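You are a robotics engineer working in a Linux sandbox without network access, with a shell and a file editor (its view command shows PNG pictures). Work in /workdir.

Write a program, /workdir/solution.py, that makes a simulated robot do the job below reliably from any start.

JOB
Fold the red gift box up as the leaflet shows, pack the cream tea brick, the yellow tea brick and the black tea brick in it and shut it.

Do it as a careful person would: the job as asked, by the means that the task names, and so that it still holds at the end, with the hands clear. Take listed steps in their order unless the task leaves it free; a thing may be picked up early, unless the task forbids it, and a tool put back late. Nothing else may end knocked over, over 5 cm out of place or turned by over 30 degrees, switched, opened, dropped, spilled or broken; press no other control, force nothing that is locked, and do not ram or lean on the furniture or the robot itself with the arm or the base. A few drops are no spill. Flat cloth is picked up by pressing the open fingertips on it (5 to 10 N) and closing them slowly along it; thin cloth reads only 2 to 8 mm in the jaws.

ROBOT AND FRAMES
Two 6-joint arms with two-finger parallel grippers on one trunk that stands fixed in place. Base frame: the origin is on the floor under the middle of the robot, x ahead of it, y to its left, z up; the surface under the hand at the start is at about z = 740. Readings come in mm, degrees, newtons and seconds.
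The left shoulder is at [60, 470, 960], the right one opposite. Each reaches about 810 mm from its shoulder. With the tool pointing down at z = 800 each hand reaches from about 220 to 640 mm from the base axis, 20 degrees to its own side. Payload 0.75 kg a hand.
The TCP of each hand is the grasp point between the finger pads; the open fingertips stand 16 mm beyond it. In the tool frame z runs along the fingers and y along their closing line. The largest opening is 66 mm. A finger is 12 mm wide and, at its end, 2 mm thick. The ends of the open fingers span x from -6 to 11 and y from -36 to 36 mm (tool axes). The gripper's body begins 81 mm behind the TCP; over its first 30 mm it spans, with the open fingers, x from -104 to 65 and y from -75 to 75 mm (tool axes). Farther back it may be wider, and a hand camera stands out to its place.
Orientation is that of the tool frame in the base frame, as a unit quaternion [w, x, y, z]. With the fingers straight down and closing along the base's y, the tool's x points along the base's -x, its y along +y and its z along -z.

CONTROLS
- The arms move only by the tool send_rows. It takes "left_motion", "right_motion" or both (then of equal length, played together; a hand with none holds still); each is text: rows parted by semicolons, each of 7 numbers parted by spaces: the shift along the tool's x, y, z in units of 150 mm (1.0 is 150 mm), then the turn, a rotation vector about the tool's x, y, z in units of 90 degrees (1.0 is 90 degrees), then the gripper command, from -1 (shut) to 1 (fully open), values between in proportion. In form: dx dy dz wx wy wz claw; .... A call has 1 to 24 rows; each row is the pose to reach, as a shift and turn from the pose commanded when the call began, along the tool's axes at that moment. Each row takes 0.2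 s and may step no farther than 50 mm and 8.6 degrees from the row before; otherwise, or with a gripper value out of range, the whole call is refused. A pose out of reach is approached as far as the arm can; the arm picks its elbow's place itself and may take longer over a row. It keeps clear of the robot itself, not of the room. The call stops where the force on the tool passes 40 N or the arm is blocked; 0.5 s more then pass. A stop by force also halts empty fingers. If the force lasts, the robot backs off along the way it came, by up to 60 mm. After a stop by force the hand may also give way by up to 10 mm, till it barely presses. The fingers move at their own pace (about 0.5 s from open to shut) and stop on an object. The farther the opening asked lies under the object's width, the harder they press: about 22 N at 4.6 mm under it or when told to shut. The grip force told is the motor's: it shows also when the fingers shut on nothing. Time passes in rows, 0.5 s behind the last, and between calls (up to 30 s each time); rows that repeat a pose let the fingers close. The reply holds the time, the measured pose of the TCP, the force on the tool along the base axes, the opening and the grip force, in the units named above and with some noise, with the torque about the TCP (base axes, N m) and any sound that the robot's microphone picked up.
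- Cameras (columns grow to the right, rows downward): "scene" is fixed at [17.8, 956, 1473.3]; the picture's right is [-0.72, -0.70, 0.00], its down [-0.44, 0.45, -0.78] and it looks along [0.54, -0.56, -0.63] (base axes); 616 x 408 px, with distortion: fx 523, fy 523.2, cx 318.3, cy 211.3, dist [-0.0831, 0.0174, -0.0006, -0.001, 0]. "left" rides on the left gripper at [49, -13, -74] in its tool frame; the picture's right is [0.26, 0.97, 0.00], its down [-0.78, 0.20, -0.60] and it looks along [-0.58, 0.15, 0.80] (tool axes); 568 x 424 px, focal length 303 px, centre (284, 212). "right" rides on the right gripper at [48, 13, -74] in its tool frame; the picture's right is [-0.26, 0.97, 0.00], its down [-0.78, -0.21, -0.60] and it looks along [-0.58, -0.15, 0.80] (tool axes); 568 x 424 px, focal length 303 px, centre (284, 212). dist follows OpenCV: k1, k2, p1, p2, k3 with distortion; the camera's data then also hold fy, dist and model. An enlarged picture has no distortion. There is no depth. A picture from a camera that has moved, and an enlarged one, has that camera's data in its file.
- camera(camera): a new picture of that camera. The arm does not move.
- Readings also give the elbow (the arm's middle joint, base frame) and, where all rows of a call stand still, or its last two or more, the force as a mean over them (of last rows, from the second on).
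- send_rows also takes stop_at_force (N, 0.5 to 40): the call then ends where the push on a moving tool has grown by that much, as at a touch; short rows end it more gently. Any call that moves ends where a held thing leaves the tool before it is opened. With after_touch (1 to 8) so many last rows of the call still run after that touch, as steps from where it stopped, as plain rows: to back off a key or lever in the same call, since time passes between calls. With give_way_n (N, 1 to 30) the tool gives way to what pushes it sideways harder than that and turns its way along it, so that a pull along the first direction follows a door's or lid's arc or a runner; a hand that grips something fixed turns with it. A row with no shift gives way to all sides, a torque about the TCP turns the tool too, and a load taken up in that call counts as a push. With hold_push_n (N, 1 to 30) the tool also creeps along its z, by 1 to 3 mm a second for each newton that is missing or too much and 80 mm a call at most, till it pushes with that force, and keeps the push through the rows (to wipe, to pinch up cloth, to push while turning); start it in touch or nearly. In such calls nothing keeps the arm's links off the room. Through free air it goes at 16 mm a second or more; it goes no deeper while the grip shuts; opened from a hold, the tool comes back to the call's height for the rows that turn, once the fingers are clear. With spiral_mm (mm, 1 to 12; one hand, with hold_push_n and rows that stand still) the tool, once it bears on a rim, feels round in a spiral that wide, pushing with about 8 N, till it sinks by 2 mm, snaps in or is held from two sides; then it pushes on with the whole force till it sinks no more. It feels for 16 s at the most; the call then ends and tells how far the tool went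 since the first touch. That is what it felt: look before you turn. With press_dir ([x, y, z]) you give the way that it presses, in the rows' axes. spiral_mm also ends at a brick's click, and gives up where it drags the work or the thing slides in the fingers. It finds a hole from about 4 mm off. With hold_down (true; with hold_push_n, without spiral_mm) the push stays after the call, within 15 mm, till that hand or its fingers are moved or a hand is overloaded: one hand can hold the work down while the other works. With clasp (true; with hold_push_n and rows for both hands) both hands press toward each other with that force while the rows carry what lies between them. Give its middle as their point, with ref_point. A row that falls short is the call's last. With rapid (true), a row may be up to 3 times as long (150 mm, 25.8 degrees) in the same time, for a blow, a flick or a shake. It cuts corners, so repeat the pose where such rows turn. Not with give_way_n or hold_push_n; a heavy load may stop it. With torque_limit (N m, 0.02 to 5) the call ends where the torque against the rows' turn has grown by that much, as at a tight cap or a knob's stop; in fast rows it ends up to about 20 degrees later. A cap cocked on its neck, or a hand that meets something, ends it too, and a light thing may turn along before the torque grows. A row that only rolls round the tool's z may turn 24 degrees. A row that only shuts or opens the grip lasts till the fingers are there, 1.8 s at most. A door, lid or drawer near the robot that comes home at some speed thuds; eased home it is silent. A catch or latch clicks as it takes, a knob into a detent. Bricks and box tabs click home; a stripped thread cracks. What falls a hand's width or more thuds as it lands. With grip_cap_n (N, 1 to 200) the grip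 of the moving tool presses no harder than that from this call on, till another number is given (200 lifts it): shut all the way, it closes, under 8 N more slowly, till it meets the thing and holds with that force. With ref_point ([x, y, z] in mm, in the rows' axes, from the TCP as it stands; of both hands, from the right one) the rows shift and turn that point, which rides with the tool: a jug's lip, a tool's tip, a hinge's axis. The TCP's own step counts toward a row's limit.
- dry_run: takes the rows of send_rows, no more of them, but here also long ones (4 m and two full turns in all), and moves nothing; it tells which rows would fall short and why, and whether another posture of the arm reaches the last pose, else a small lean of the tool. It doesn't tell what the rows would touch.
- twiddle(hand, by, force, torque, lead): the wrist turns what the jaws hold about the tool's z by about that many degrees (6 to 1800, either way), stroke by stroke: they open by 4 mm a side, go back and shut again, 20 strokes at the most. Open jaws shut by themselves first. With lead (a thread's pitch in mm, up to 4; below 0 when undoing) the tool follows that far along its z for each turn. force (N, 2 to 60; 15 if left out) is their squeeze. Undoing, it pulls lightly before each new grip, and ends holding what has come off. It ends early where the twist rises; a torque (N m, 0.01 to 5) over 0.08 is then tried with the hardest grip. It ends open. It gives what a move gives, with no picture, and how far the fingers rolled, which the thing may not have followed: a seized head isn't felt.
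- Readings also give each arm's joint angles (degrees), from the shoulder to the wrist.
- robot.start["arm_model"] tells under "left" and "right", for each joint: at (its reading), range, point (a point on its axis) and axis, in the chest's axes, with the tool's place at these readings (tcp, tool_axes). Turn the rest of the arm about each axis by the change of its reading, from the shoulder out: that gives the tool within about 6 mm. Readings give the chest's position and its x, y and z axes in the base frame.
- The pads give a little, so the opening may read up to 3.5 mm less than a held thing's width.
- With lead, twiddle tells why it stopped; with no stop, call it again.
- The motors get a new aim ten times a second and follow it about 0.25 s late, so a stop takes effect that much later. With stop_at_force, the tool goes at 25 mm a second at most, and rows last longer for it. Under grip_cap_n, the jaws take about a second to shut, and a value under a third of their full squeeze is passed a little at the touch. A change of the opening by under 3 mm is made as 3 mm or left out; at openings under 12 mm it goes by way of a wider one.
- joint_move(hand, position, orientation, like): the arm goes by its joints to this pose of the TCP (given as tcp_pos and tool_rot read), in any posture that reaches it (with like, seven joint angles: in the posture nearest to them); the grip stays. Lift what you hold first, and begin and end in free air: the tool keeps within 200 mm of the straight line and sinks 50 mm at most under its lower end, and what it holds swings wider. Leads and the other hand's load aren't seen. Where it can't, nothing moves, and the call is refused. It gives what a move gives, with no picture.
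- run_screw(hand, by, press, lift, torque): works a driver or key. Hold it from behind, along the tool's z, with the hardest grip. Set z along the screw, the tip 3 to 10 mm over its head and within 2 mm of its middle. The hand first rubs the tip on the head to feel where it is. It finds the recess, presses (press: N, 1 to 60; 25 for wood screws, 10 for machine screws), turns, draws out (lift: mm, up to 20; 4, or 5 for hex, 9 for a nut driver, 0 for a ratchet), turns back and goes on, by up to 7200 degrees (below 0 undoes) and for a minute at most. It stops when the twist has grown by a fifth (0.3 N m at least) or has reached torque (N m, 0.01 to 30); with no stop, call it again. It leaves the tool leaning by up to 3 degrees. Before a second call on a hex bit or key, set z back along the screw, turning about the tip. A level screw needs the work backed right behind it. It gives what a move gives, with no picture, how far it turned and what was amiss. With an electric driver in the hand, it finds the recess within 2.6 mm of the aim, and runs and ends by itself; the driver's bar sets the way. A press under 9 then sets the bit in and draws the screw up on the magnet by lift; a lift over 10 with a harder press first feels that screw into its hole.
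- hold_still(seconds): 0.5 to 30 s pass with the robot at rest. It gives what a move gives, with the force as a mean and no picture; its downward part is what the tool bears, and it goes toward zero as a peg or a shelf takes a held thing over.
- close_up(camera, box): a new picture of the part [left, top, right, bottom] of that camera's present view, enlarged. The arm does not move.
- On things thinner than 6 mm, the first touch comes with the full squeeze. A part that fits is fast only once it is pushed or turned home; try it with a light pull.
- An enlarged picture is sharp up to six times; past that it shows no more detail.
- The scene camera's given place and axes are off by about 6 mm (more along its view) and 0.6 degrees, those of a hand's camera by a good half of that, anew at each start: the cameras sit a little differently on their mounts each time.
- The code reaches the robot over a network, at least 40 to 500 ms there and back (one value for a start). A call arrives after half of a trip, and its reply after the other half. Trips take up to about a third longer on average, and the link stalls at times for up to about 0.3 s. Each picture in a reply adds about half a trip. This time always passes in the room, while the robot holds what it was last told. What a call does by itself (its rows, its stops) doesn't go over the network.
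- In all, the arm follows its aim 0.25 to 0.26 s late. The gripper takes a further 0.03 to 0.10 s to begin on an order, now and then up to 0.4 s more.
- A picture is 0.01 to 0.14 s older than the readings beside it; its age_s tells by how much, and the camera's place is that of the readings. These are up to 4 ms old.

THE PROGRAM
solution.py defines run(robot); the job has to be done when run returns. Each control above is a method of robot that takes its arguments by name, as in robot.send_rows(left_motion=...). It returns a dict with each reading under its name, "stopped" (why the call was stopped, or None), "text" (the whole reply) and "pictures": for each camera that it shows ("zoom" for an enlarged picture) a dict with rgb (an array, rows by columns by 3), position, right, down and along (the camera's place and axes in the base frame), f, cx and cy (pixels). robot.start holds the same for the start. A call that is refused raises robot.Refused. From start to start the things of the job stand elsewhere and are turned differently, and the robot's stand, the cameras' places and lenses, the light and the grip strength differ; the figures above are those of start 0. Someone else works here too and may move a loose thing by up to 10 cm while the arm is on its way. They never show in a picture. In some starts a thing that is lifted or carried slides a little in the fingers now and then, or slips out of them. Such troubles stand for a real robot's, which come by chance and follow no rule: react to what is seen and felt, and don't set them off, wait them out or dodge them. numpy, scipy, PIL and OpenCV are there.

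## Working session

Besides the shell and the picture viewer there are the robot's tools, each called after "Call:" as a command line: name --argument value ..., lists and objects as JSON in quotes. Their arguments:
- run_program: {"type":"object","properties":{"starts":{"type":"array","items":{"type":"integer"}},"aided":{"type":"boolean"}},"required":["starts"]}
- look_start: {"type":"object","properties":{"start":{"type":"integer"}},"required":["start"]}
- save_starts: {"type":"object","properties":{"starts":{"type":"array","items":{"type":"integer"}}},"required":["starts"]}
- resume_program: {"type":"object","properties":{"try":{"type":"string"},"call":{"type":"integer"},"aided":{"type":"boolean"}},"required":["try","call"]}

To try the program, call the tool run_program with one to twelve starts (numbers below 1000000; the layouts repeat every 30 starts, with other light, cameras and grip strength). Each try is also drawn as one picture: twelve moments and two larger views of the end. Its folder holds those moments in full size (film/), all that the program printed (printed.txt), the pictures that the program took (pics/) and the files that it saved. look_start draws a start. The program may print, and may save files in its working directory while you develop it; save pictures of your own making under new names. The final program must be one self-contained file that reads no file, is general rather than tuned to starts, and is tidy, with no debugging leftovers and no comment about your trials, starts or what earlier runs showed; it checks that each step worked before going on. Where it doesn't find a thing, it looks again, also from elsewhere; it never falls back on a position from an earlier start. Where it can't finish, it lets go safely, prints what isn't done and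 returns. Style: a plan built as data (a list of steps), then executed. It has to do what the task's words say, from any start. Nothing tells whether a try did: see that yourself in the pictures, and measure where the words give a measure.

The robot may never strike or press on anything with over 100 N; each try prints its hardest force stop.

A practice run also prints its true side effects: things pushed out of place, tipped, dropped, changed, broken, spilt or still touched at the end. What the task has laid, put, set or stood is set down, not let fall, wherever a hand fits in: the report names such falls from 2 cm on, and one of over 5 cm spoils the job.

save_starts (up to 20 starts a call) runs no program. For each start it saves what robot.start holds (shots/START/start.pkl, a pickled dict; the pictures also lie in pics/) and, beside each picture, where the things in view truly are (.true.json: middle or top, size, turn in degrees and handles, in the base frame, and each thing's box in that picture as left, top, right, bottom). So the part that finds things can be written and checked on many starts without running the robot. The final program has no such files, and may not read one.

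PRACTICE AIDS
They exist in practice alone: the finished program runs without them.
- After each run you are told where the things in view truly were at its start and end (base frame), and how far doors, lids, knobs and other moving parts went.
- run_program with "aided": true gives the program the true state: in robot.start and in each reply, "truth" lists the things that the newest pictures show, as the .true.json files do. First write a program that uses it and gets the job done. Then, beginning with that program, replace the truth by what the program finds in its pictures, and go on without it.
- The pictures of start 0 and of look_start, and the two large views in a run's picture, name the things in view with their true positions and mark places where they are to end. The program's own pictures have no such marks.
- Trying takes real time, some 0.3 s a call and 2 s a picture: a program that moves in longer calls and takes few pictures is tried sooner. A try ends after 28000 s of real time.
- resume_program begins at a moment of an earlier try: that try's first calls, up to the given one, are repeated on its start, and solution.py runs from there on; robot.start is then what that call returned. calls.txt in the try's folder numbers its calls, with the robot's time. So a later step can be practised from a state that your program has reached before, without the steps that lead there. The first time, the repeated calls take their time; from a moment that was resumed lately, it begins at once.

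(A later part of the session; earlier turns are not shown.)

View /workdir/tmp/inside_122.png

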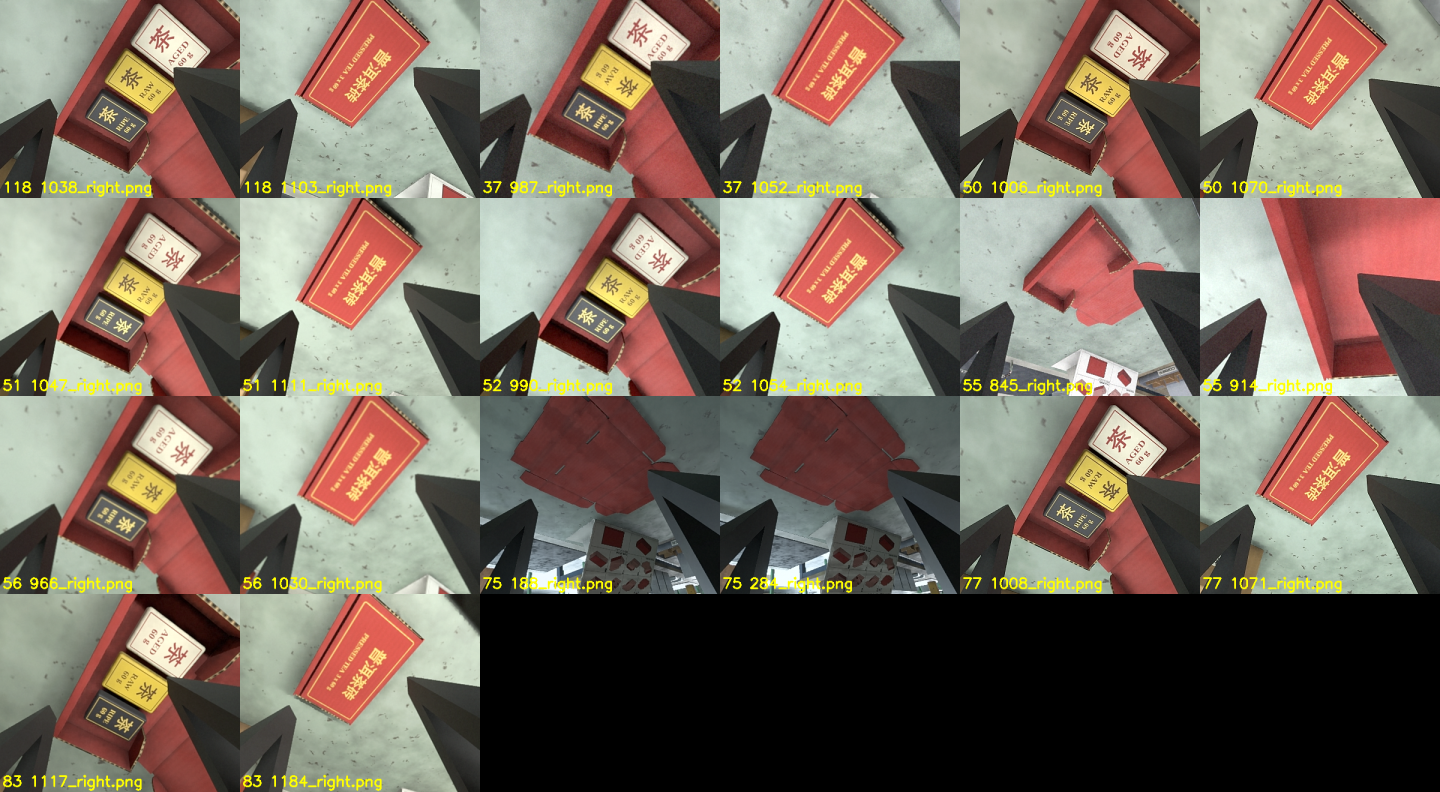

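```bash
cd /workdir && ls && wc -l src/*.py && cat mk.sh && cat lg.sh && cmp solution.py snap/121/solution.py && echo same
```

```text
an1.py
an2.py
an3.py
an4.py
an5.py
an6.py
an_g.py
build.sh
dev.py
dv.py
ed.py
lg.sh
mk.sh
old
ov.py
pics
rep.py
ro.sh
runs
shots
sn.py
snap
solution.py
src
start0
t.sh
tmp
tr.sh
   112 src/a_geom.py
    90 src/b_box.py
    64 src/c_view.py
   216 src/d_fit.py
    94 src/e_arm.py
   211 src/f_belief.py
   229 src/g_rig.py
   274 src/h_look.py
   326 src/i_moves.py
   550 src/j_folds.py
   127 src/k_plan.py
   135 src/n_dbg.py
  2428 total
#!/bin/bash
# mk.sh 'args of debug()'
cd /workdir; cat src/[a-n]_*.py > solution.py; printf '\ndef run(robot):\n    debug(robot,%s)\n' "$1" >> solution.py; python3 -c "import ast;ast.parse(open('solution.py').read())"
#!/bin/bash
# lg.sh run [from step]: short logs of all starts of a run
for d in /workdir/runs/$1_start*; do echo "== ${d##*_start}"; awk -v f=${2:-0} '/^[0-9]+ /{if($1>=f||/FAILED/)print;next}{print}' $d/log.txt | grep -v "left the tool" | sed -E 's/ box \[[^]]*\] -?[0-9]+ err \[[^]]*\] -?[0-9.]+//; s/ the / /g; s/\/[0-9]+s\]/]/' | cut -c1-150; done
same
```

```bash
cd /workdir && cat src/i_moves.py
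```

```text
# ---------------------------------------------------------------- handling the box

HALF_TURN = about(TIP, UP, 180)
HAND_CORNERS = np.vstack(HAND_BLOCKS)
# The table and the robot's stand; and the table's far side, with a carton to the right and the leaflet to the left.
KEEP_OUT = np.array([[(-900, -900, 0), (900, 900, TABLE)], [(-900, -900, 0), (180, 900, TABLE + 95)]])
FAR_SIDE = np.array([[(622, -900, 0), (900, -35, TABLE + 150)], [(610, 140, 0), (900, 900, TABLE + 265)],
                     [(565, 260, 0), (900, 900, TABLE + 265)]])
TRUNK = np.array([[(-900, -900, 0), (175, 900, TABLE + 195)]])      # the robot keeps the hand's rail and camera out of it
HUB = np.array([372.0, 5.0, 0.0])               # the blank's middle goes here to be turned, short of the table's far side
NEAREST = 280.0                                 # a hand that reaches down to the table keeps this far from the robot

# Where closed fingertips press the box down; the hand leans toward a heading and is rolled about its axis.
Hold = namedtuple("Hold", "spot toward lean roll force")


def leaning(toward, lean, roll=0.0):
    """Axes of a hand that leans toward a heading; with no roll its fingers close along that heading."""
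    return rot(heading(toward + 90), lean) @ axes(-UP, heading(toward + roll))


def tip_at(R, point, opening=0.0):
    """The pose with the fingertip on the tool's +y side at a point."""
    return pose(R, point - R @ (TIP + opening / 2 * V))


def straddle(toward, lean, point, opening, push=NO_PUSH):
    """A leaning hand with its lower fingertip at a point."""
    return Way(tip_at(leaning(toward, lean), point, opening), opening, np.array(push, float))


def on_panel(name, angles, point):
    """Where a point of the flat blank comes to lie, kept off the table, and the way that its panel folds there."""
    T = panel_poses(angles)[name]
    return np.maximum(apply(T, point), [-np.inf, -np.inf, 1.5]), T[:3, 2]


def moved(way, by):
    return way._replace(pose=shift(by) @ way.pose)


def backed(way, by):
    return Way(way.pose @ shift(-by * UP), way.opening)


def space(T, free=0.0):
    """How far the hand's body keeps from the table, the robot itself and the far side, which is free up to some x."""
    corners, far_side = apply(T, HAND_CORNERS)[:, None], np.maximum(FAR_SIDE, (free, -900, 0))
    return min(np.maximum(boxes[:, 0] - points, points - boxes[:, 1]).max(2).min()
               for points, boxes in ((corners, KEEP_OUT), (corners[:16], TRUNK), (corners, far_side)))


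def easiest_first(options):
    """The second parts of pairs whose first part is their effort."""
    return [option for _, option in sorted(options, key=lambda pair: pair[0])]


def handy(rig, hand, ways):
    """These ways of the box frame or the same with the tool half turned, whichever suits the joints and the room."""
    arm = rig.arms[hand]

    def ease(option):
        poses = [rig.belief.box @ way.pose for way in option]
        rolls = [arm.chain.inverse(T)[0][5] for T in poses]
        return min(20, *map(arm.room, poses), *map(space, poses)) - np.abs(rolls).max() / 20 - 50 * (np.ptp(rolls) > 270)

    return max((ways, [way._replace(pose=way.pose @ HALF_TURN) for way in ways]), key=ease)


def within_reach(arm, T, room):
    """A pose, leaning toward the shoulder as far as the joints need to have this much room."""
    for _ in range(10):
        if arm.room(T) > room:
            break
        T = about(apply(T, TIP), np.cross(UP, arm.chain.shoulder - T[:3, 3]), 2) @ T
    return T


def raised(rig, hand, T, least=100):
    """A pose lifted clear of the box."""
    level = rig.belief.table + max(np.vstack(outlines(rig.belief.angles))[:, 2].max() + 55, least)
    return within_reach(rig.arms[hand], shift(max(level - apply(T, TIP)[2], 0) * UP) @ T, 3)


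def rise(rig, hand, least=100):
    arm = rig.arms[hand]
    T = raised(rig, hand, arm.goal, least)
    if T[2, 3] > arm.goal[2, 3] + 2:
        rig.go(hand, [Way(T)], speed=25)


def travel(rig, hand, way):
    """Up, over the box and down to a way of the base frame."""
    rise(rig, hand)
    rig.swing(hand, raised(rig, hand, way.pose), way.opening)
    rig.go(hand, [Way(way.pose)], speed=18)


def can_travel(rig, hand, ways):
    return rig.allows(hand, [ways[0]._replace(pose=raised(rig, hand, ways[0].pose))] + ways)


def approach(rig, hand, way):
    """Goes to a way of the box frame that is just short of the work, and looks."""
    travel(rig, hand, placed(rig.belief.box, [way])[0])
    look(rig, hand)


def withdraw(rig, hand, by=40):
    """Backs off along the fingers."""
    arm = rig.arms[hand]
    arm.pressing = 0.0
    rig.go(hand, [Way(within_reach(arm, arm.goal @ shift(-by * UP), -1))], speed=16)


def hold(rig, hand, how):
    """Presses the box to the table; the force reading, friction and all, is kept well under the robot's limit."""
    arm, way = rig.arms[hand], Way(tip_at(leaning(how.toward, how.lean, how.roll), how.spot), 0)
    approach(rig, hand, moved(way, 14 * UP))
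    rig.work(hand, [way._replace(push=-share * how.force * UP) for share in (0.35, 0.7)])
    arm.pressing = float(np.clip(0.7 * how.force + 0.8 * (30 - arm.force), 10, how.force))


def short_of(rig, hand, way):
    """From where the fingertips are to where a way of the box frame wants them."""
    return apply(way.pose, TIP) - apply(inv(rig.belief.box), rig.arms[hand].tip)


def slide_in(rig, hand, start, end, above=1.6):
    """Feels for the table with a fingertip, then slides that just above it, where it cannot dig in; returns its level.

    The joints' friction lifts or lowers the tip as it sets out, which is made good over the first few mm.
    """
    rig.work(hand, [start._replace(push=-3 * UP)])
    level, more = np.clip(-short_of(rig, hand, start)[2], -2.5, 2.5), 0.0
    start, run = moved(Way(start.pose), (level + above) * UP), (end.pose - start.pose)[:3, 3]
    for stage in ([0, 3], [6.5], [np.inf]):
        ways = [moved(start, limited(run, mm)) for mm in stage]
        rig.work(hand, [moved(way, more * UP) for way in ways], speed=6)
        more = np.clip(more + 0.7 * short_of(rig, hand, ways[-1])[2], -2.4, 1.8)
    return level


def pinch(rig, hand, way, widths, cap=NO_CAP):
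    """Shuts the fingers at a way of the box frame and checks what they hold."""
    rig.work(hand, [way._replace(opening=0)] * 2, cap=cap)
    check_grip(rig, hand, widths)


def check_grip(rig, hand, widths):
    if not widths[0] < rig.arms[hand].width < widths[1]:
        raise Trouble(f"the {hand} hand does not hold what it should (opening {rig.arms[hand].width:.0f} mm)")


def release(rig, hand, opening):
    rig.go(hand, [Way(rig.arms[hand].goal, opening)] * 2, cap=NO_CAP)
    withdraw(rig, hand)


def follow(rig, hand, ways, chunk=3, within=3.0, tries=2, extra=NO_PUSH):
    """Follows ways of the box frame against a load: what the fingertips lag behind is added to the push."""
    arm, ways = rig.arms[hand], placed(rig.belief.box, ways)
    for first in range(0, len(ways), chunk):
        part = ways[first:first + chunk]
        for _ in range(tries):
            pushed = [way._replace(push=limited(way.push + extra, 22)) for way in part]
            rig.go(hand, pushed)
            lag = apply(part[-1].pose, TIP) - arm.tip
            extra = pushed[-1].push - part[-1].push + 0.7 * arm.stiffness() @ lag
            if np.linalg.norm(lag) < within:
                break
            part = part[-1:]
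    return extra


WALL_WIDTHS, EAR_WIDTHS, EAR_OPENING = (0.6, 9), (36, 40), 40.4


def edge_grip(angles, name, v):
    """Fingers over the top edge of a raised side or ear."""
    s = np.sign(PANELS[name].pivot[0])
    return panel_poses(angles)[name] @ tip_at(axes(-s * U, UP), np.array([s * 127.2, v, MID]))


def pinch_edge(rig, hand, grip):
    approach(rig, hand, Way(shift(34 * UP) @ grip, 26))
    rig.work(hand, [Way(grip)])
    pinch(rig, hand, Way(grip), WALL_WIDTHS)


def ear_grip(side, lean):
    """Fingertips on the table at both edges of a flat back ear."""
    return tip_at(leaning(90, lean, 90), np.array([SIGN[side] * 124.2, 78, 5 * abs(np.sin(np.radians(lean)))]))


def tipped(grip, tilt, out):
    """A grip on an ear, with the hand leaning outward about its outer fingertip and shifted outward."""
    tip = apply(grip, TIP)
    s = np.sign(tip[0])
    return shift(s * out * U) @ about(tip + s * EAR_OPENING / 2 * U, s * V, tilt) @ grip


def pinch_ear(rig, hand, grip):
    """The outer fingertip nudges the ear's edge, which puts the inner one over the slit beside the ear; that is then tipped in.

    Returns the height at which the table was felt.
    """
    def way(tilt, out, up=0.0, push=0.0):
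        return Way(shift(up * UP) @ tipped(grip, tilt, out), None, -push * UP)

    asked = EAR_OPENING
    approach(rig, hand, way(7, 11, 20)._replace(opening=asked + 8))
    for _ in range(4):
        rig.work(hand, [way(7, 11, 8)._replace(opening=asked + more) for more in (8, 8, 0, 0)], cap=NO_CAP)
        miss = EAR_OPENING - rig.arms[hand].width
        if abs(miss) < 0.45:
            break
        asked += 0.6 * miss
    level = slide_in(rig, hand, way(7, 11), way(7, -2), 0.8)
    rig.work(hand, [way(tilt, tilt / 3 - 4.5, level + tilt / 10, 4 * (tilt < 1)) for tilt in (5.5, 4, 3, 2, 1, 0, -0.5)])
    pinch(rig, hand, way(0, -4.5, level, 3), EAR_WIDTHS, cap=18)
    rig.belief.nudge_box(-short_of(rig, hand, Way(grip))[0] * U)
    return level


def on_hub(yaw, level):
    """The blank on the hub, or so far beyond it that a hand still gets at the nearer back ear."""
    box = flat(*HUB[:2], yaw, level) @ shift(-MIDDLE)
    return shift(max(NEAREST + 8 - min((box @ ear_grip(side, 0))[0, 3] for side in HANDS), 0) * U) @ box


def box_path(start, goal):
    """Poses in small steps from start to goal; a large turn is made on the hub."""
    turn = wrap(yaw_of(goal) - yaw_of(start))
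    turns = np.linspace(0, turn, int(abs(turn) / 4) + 2) if abs(turn) > 20 else []
    path = [start]
    for station in [on_hub(yaw_of(start) + part, goal[2, 3]) for part in turns] + [goal]:
        count = pieces(path[-1], station, 12, 4)
        path += [blend(path[-1], station, s) for s in np.arange(1, count + 1) / count]
    return path


def handles(angles):
    """Grips to move the box by, the upright ones first: a side's wall once it stands, else its flat back ear."""
    for lean in (0, 12, -12, 22, -22) if angles["back"] < 15 else (0, -12, -22):
        for side in HANDS:
            stands = angles[side + " side"] > 60
            wall = edge_grip(angles, side + " side", 0)
            grip = about(apply(wall, TIP), -U, lean) @ wall if stands else ear_grip(side, lean)
            if stands or angles[side + " side"] < 20:
                yield from ((stands, T) for T in (grip, grip @ HALF_TURN))


def range_of(arm, path, grip, stands):
    """Through how many poses of the box's path an arm can keep this grip."""
    roll, first = None, path[0] @ tipped(grip, 7, 11)
    if not stands and (arm.room(shift(20 * UP) @ first) < 2 or space(first) < 5):
        return 0
    for k, box in enumerate(path):
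        T = box @ grip
        was, roll = roll, arm.chain.inverse(T)[0][5]
        if arm.room(T) < 4 or T[0, 3] < NEAREST - 20 * stands or space(T) < 15 or was is not None and abs(roll - was) > 90:
            return k
    return len(path)


def is_at(box, place, mm=15, degrees=5):
    away = np.linalg.norm(apply(box, MIDDLE)[:2] - apply(place, MIDDLE)[:2])
    return away < mm and abs(wrap(yaw_of(box) - yaw_of(place))) < degrees


def bring(rig, place):
    """Slides and turns the box to a place, in as many pulls as the arms' reach calls for."""
    belief = rig.belief
    for _ in range(8):
        if is_at(belief.box, place):
            return
        path = box_path(belief.box, shift(belief.table * UP) @ place)
        options = [(range_of(arm, path, grip, stands), hand, stands, grip)
                   for stands, grip in handles(belief.angles) for hand, arm in rig.arms.items()]
        count, hand, stands, grip = max(options, key=lambda option: option[0], default=(0, None, None, None))
        to_hub = (on_hub(yaw_of(belief.box), belief.table) - belief.box)[:3, 3]
        if count < min(4 if np.linalg.norm(to_hub) < 30 else 12, len(path)):
            draw_near(rig, apply(belief.box, MID * UP), limited(to_hub, 130))
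        else:
            stow(rig, OTHER[hand])
            (pinch_edge if stands else pinch_ear)(rig, hand, grip)
            path, lift = [belief.box] + path[1:count], shift((3 if stands else 7) * UP)
            rig.go(hand, [Way(lift @ box @ grip) for box in path] + [Way(shift(UP) @ path[-1] @ grip)], speed=16)
            belief.set_box(path[-1], 3, 2)
            release(rig, hand, rig.arms[hand].width + (16 if stands else 4))
            rise(rig, hand)
        survey(rig)
    raise Trouble("the box does not come to its place")


def drags(arm, point, by):
    """Ways for closed fingertips to press on a point and drag it along, the easiest first."""
    options = []
    for veer, lean, roll in product(range(0, 360, 30), range(4, 61, 7), range(0, 360, 45)):
        T = tip_at(leaning(bearing(arm.chain.shoulder - point) + veer, lean, roll), point)
        poses = [shift(step) @ T for step in (20 * UP, 0 * UP, by)]
        room, clear = min(map(arm.room, poses)), min(space(T, point[0] + 25) for T in poses)
        if room > 0 and clear > 5:
            ways = [Way(shift(12 * UP) @ T, 0), Way(T, 0, -4 * UP), Way(T, 0, -15 * UP),
                    Way(shift(by) @ T, 0, -15 * UP + 6 * unit(by))]
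            options.append((lean / 20 + abs(arm.chain.inverse(T)[0][5]) / 180 - min(room, 6) - min(clear, 40) / 8, ways))
    return easiest_first(options)


def draw_near(rig, point, by):
    """Drags a thing that no grip reaches by a point of its top, whose height is felt first."""
    for hand in sorted(HANDS, key=lambda name: np.linalg.norm(point - rig.arms[name].chain.shoulder)):
        stow(rig, OTHER[hand])
        rise(rig, hand)
        for ways in drags(rig.arms[hand], point, by)[:40]:
            if can_travel(rig, hand, ways):
                travel(rig, hand, ways[0])
                rig.go(hand, ways[1:2], speed=5)
                level = np.clip(rig.arms[hand].tip[2] - point[2], -2, 10)
                rig.go(hand, [moved(way, level * UP) for way in ways[2:]])
                withdraw(rig, hand)
                return rise(rig, hand)
    raise Trouble(f"no hand reaches {np.round(point)}")
```

```bash
cd /workdir && cat src/g_rig.py
```

```text
# ---------------------------------------------------------------- moving

SAG = np.array([0, 0.16, 0.06, 0.6, 0.1, 2.0])              # degrees for each N m of the arm's weight
SOFTNESS = np.array([0.15, 0.2, 0.14, 0.5, 0.2, 2.0])       # degrees for each N m from outside
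STICTION = np.array([0.14, 0.45, 0.14, 0.14, 0.22, 0.16])   # degrees by which a joint trails without load
STICTION_LOAD = np.array([0, 0.075, 0.06, 0, 0, 0])
NO_PUSH = np.zeros(3)
NO_CAP = 200

# A true pose of the tool, the opening there (None leaves it) and the force that the fingertips exert.
Way = namedtuple("Way", "pose opening push", defaults=(None, NO_PUSH))


def placed(T, ways):
    return [Way(T @ way.pose, way.opening, T[:3, :3] @ way.push) for way in ways]


def limited(force, most):
    return force * min(1.0, most / (np.linalg.norm(force) + 1e-9))


def pieces(A, B, mm, degrees):
    step = untwist(inv(A) @ B)
    return int(max(np.linalg.norm(step[:3]) / mm, np.linalg.norm(step[3:]) / degrees)) + 1


class Arm:
    """Turns wanted true poses into aims that allow for the arm's errors, sag and friction."""

    def __init__(self, hand, chain, belief, start):
        self.hand, self.chain, self.belief = hand, chain, belief
        self.note(start)
        self.sent, self.opening = self.q.copy(), FULL_OPENING
        self.aim = None                         # the pose that the robot holds as its command
        self.trend = np.zeros(6)                # which way each joint last moved
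        self.pressing = 0.0                     # the force with which it holds the box down

    def note(self, reply):
        hand = self.hand
        self.q = self.chain.inverse(from_reading(reply[hand + "_tcp_pos"], reply[hand + "_tool_rot"]))[0]
        self.joints = list(reply[hand + "_joint angles"])
        self.width = reply[hand + "_gripper_width"]
        self.force = float(np.linalg.norm(reply[hand + "_wrist_force"]))

    @property
    def tool(self):
        return self.belief.tool(self.hand, self.q)

    @property
    def tip(self):
        return apply(self.tool, TIP)

    @property
    def goal(self):
        return self.belief.tool(self.hand, self.sent)

    def hulls(self):
        return self.chain.hulls(self.q + self.belief.joint_error(self.hand, self.q), self.width)

    def room(self, T):
        """By how many degrees the joints stay inside their ranges at this pose."""
        q, room = self.chain.inverse(T)
        reading = q - self.belief.joint_error(self.hand, q)
        return min(room, self.chain.inverse(self.chain.forward(reading)[0])[1])

    def reading_for(self, T):
        q, room = self.chain.inverse(T)
        if room < -6:
            raise Trouble(f"the {self.hand} hand does not reach {np.round(T[:3, 3])}")
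        return q - self.belief.joint_error(self.hand, q)

    def levers(self, q):
        T, points, directions = self.chain.forward(q)
        return np.cross(directions, apply(T, TIP) - points) / 1000

    def stiffness(self):
        """The force (N) that each mm of lag of the fingertips stands for."""
        J = self.levers(self.q)
        return np.linalg.inv(1000 * J.T @ (np.radians(SOFTNESS)[:, None] * J) + 0.1 * np.eye(3))

    def aim_for(self, q, push):
        """The pose to ask for next so that the joints come to this reading and push with this force."""
        load = self.chain.load(q)
        self.trend, self.sent = np.clip(self.trend + (q - self.sent) / 0.06, -1, 1), q
        friction = self.trend * (STICTION + STICTION_LOAD * np.abs(load))
        return self.chain.forward(q - SAG * load + friction + SOFTNESS * (self.levers(q) @ push))[0]

    def track(self, ways, speed):
        """Rows (reading, opening, push) through these ways, at most `speed` mm apart."""
        start, was, rows = self.goal, self.opening, []
        for way in ways:
            opening = was if way.opening is None else min(way.opening, FULL_OPENING)
            count = pieces(start, way.pose, speed, speed / 3)
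            rows += [(self.reading_for(blend(start, way.pose, s)), was + s * (opening - was), way.push)
                     for s in np.arange(1, count + 1) / count]
            start, was = way.pose, opening
        return rows

    def arc(self, goal, opening=None):
        """Rows that go by the joints to a pose, never lower than the lower end of the way."""
        start, end, rows = self.sent, self.reading_for(goal), []
        level = min(apply(self.goal, TIP)[2], apply(goal, TIP)[2])
        count = int(np.max(np.abs(end - start) / [4.5, 4.5, 4.5, 7, 7, 7.5])) + 2
        for s in np.arange(1, count + 1) / count:
            q = start + (end - start) * (2 * s + 1 - np.cos(np.pi * s)) / 4
            T = self.belief.tool(self.hand, q)
            raised = shift(max(level - apply(T, TIP)[2], 0) * UP) @ T
            if raised[2, 3] > T[2, 3] + 1 and self.room(raised) > 0:
                q = self.reading_for(raised)
            rows.append((q, self.opening if opening is None else opening, NO_PUSH))
        return rows

    def words(self, rows):
        """The text for rows of (aim, opening), which then count as sent."""
        numbers = [np.r_[untwist(inv(self.aim) @ aim) / ([150] * 3 + [90] * 3), min(2 * opening / FULL_OPENING - 1, 1)]
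                   for aim, opening in rows]
        self.aim, self.opening = rows[-1]
        return "; ".join(" ".join(f"{value:.6f}" for value in row) for row in numbers)


class Rig:
    """The robot and what is known about it, the box and the bricks."""

    def __init__(self, robot):
        self.robot = robot
        chains = {hand: Chain(hand, robot.start) for hand in HANDS}
        self.belief = Belief(chains)
        self.arms = {hand: Arm(hand, chains[hand], self.belief, robot.start) for hand in HANDS}
        self.adrift = set(HANDS)                # hands whose command is only known roughly
        self.bricks = {}                        # the pose of each colour's brick as last seen
        self.farther = dict.fromkeys(FOLDS, 0)  # mm by which a sweep goes beyond its angle
        self.clicks = 0
        for arm in self.arms.values():
            arm.aim = arm.chain.forward(arm.q)[0]

    def note(self, reply):
        for arm in self.arms.values():
            arm.note(reply)
        self.listen(reply)

    def listen(self, reply):
        self.clicks += sum(line.count("click") for line in reply["text"].splitlines() if line.startswith("heard"))

    def anchor(self, hand):
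        """Rows count from the robot's command, which a stop changes for both hands; a move by the joints sets it anew."""
        arm = self.arms[hand]
        arm.sent, arm.trend = arm.q.copy(), np.zeros(6)
        aim = arm.aim_for(arm.sent, NO_PUSH)
        x, y, z, w = Rotation.from_matrix(aim[:3, :3]).as_quat().tolist()
        try:
            reply = self.robot.joint_move(hand=hand, position=aim[:3, 3].tolist(), orientation=[w, x, y, z], like=arm.joints)
            self.note(reply)
            self.adrift = set(HANDS) if reply["stopped"] else self.adrift - {hand}
        except self.robot.Refused:
            self.adrift.add(hand)
        arm.aim = arm.chain.forward(arm.q)[0] if hand in self.adrift else aim

    def anchor_both(self):
        """A move by the joints may itself be stopped, so each hand has a second turn."""
        self.adrift = set(HANDS)
        for hand in 2 * HANDS:
            if hand in self.adrift:
                self.anchor(hand)

    def send(self, **rows):
        """Sends rows; returns why they were stopped or refused, if they were, and the reply's text."""
        try:
            reply = self.robot.send_rows(**rows)
        except self.robot.Refused as refusal:
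            return f"a move was refused: {refusal}", ""
        self.note(reply)
        return reply["stopped"], reply["text"]

    def play(self, tracks, cap=None):
        """Plays the rows of one or both hands together. A stop for something leaving the fingers does not end them."""
        count = max(len(track) for track in tracks.values())
        tracks = {hand: track + track[-1:] * (count - len(track)) for hand, track in tracks.items()}
        rows, last = [], {hand: self.arms[hand].aim for hand in tracks}
        for k in range(count):
            now = {hand: self.arms[hand].aim_for(track[k][0], track[k][2]) for hand, track in tracks.items()}
            parts = max(pieces(last[hand], now[hand], 48, 8) for hand in tracks)
            rows += [(k, {hand: blend(last[hand], now[hand], (j + 1) / parts) for hand in tracks}) for j in range(parts)]
            last = now
        for first in range(0, len(rows), 20):
            batch = rows[first:first + 20]
            motions = {hand + "_motion": self.arms[hand].words([(aims[hand], track[k][1]) for k, aims in batch])
                       for hand, track in tracks.items()}
            stopped, text = self.send(**motions, **({} if cap is None else {"grip_cap_n": cap}))
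            if stopped or "out of reach" in text:
                self.anchor_both()
                slip = re.search(r"stopped in row (\d+).*left the tool", text)
                if not slip:
                    raise Trouble(stopped) if stopped else Shortfall("a hand fell short of its pose")
                k = batch[min(int(slip[1]), len(batch) - 1)][0]
                return self.play({hand: track[k:] for hand, track in tracks.items()})

    def go(self, hand, ways, speed=12.0, cap=None):
        """Moves a hand through ways of the base frame; a hand that holds the box down leans against its push."""
        tracks, holder = {hand: self.arms[hand].track(ways, speed)}, self.arms[OTHER[hand]]
        if holder.pressing and cap is None:
            tracks[holder.hand] = [(holder.sent, holder.opening, limited(-0.6 * push * [1, 1, 0], 0.35 * holder.pressing)
                                    - holder.pressing * UP) for _, _, push in tracks[hand]]
        self.play(tracks, cap)

    def work(self, hand, ways, **how):
        """The same for ways of the box frame."""
        self.go(hand, placed(self.belief.box, ways), **how)

    def swing(self, hand, goal, opening=None):
        """Goes by the joints to a pose; if the robot had to make way for itself, once more from where it got to."""
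        if hand in self.adrift:
            self.anchor(hand)
        try:
            self.play({hand: self.arms[hand].arc(goal, opening)})
        except Shortfall:
            self.play({hand: self.arms[hand].arc(goal, opening)})

    def allows(self, hand, ways):
        """Asks whether the robot, which keeps clear of itself, would swing to the first of these ways and follow the rest."""
        arm = copy(self.arms[hand])
        rows = arm.arc(ways[0].pose, ways[0].opening)
        rows = rows[::-(len(rows) // 14 + 1)][::-1] + [(arm.reading_for(way.pose), *way[1:]) for way in ways[1:]]
        motion = arm.words([(arm.aim_for(q, push), opening) for q, opening, push in rows])
        try:
            return "fall short" not in self.robot.dry_run(**{hand + "_motion": motion})["text"]
        except self.robot.Refused:
            return False
```

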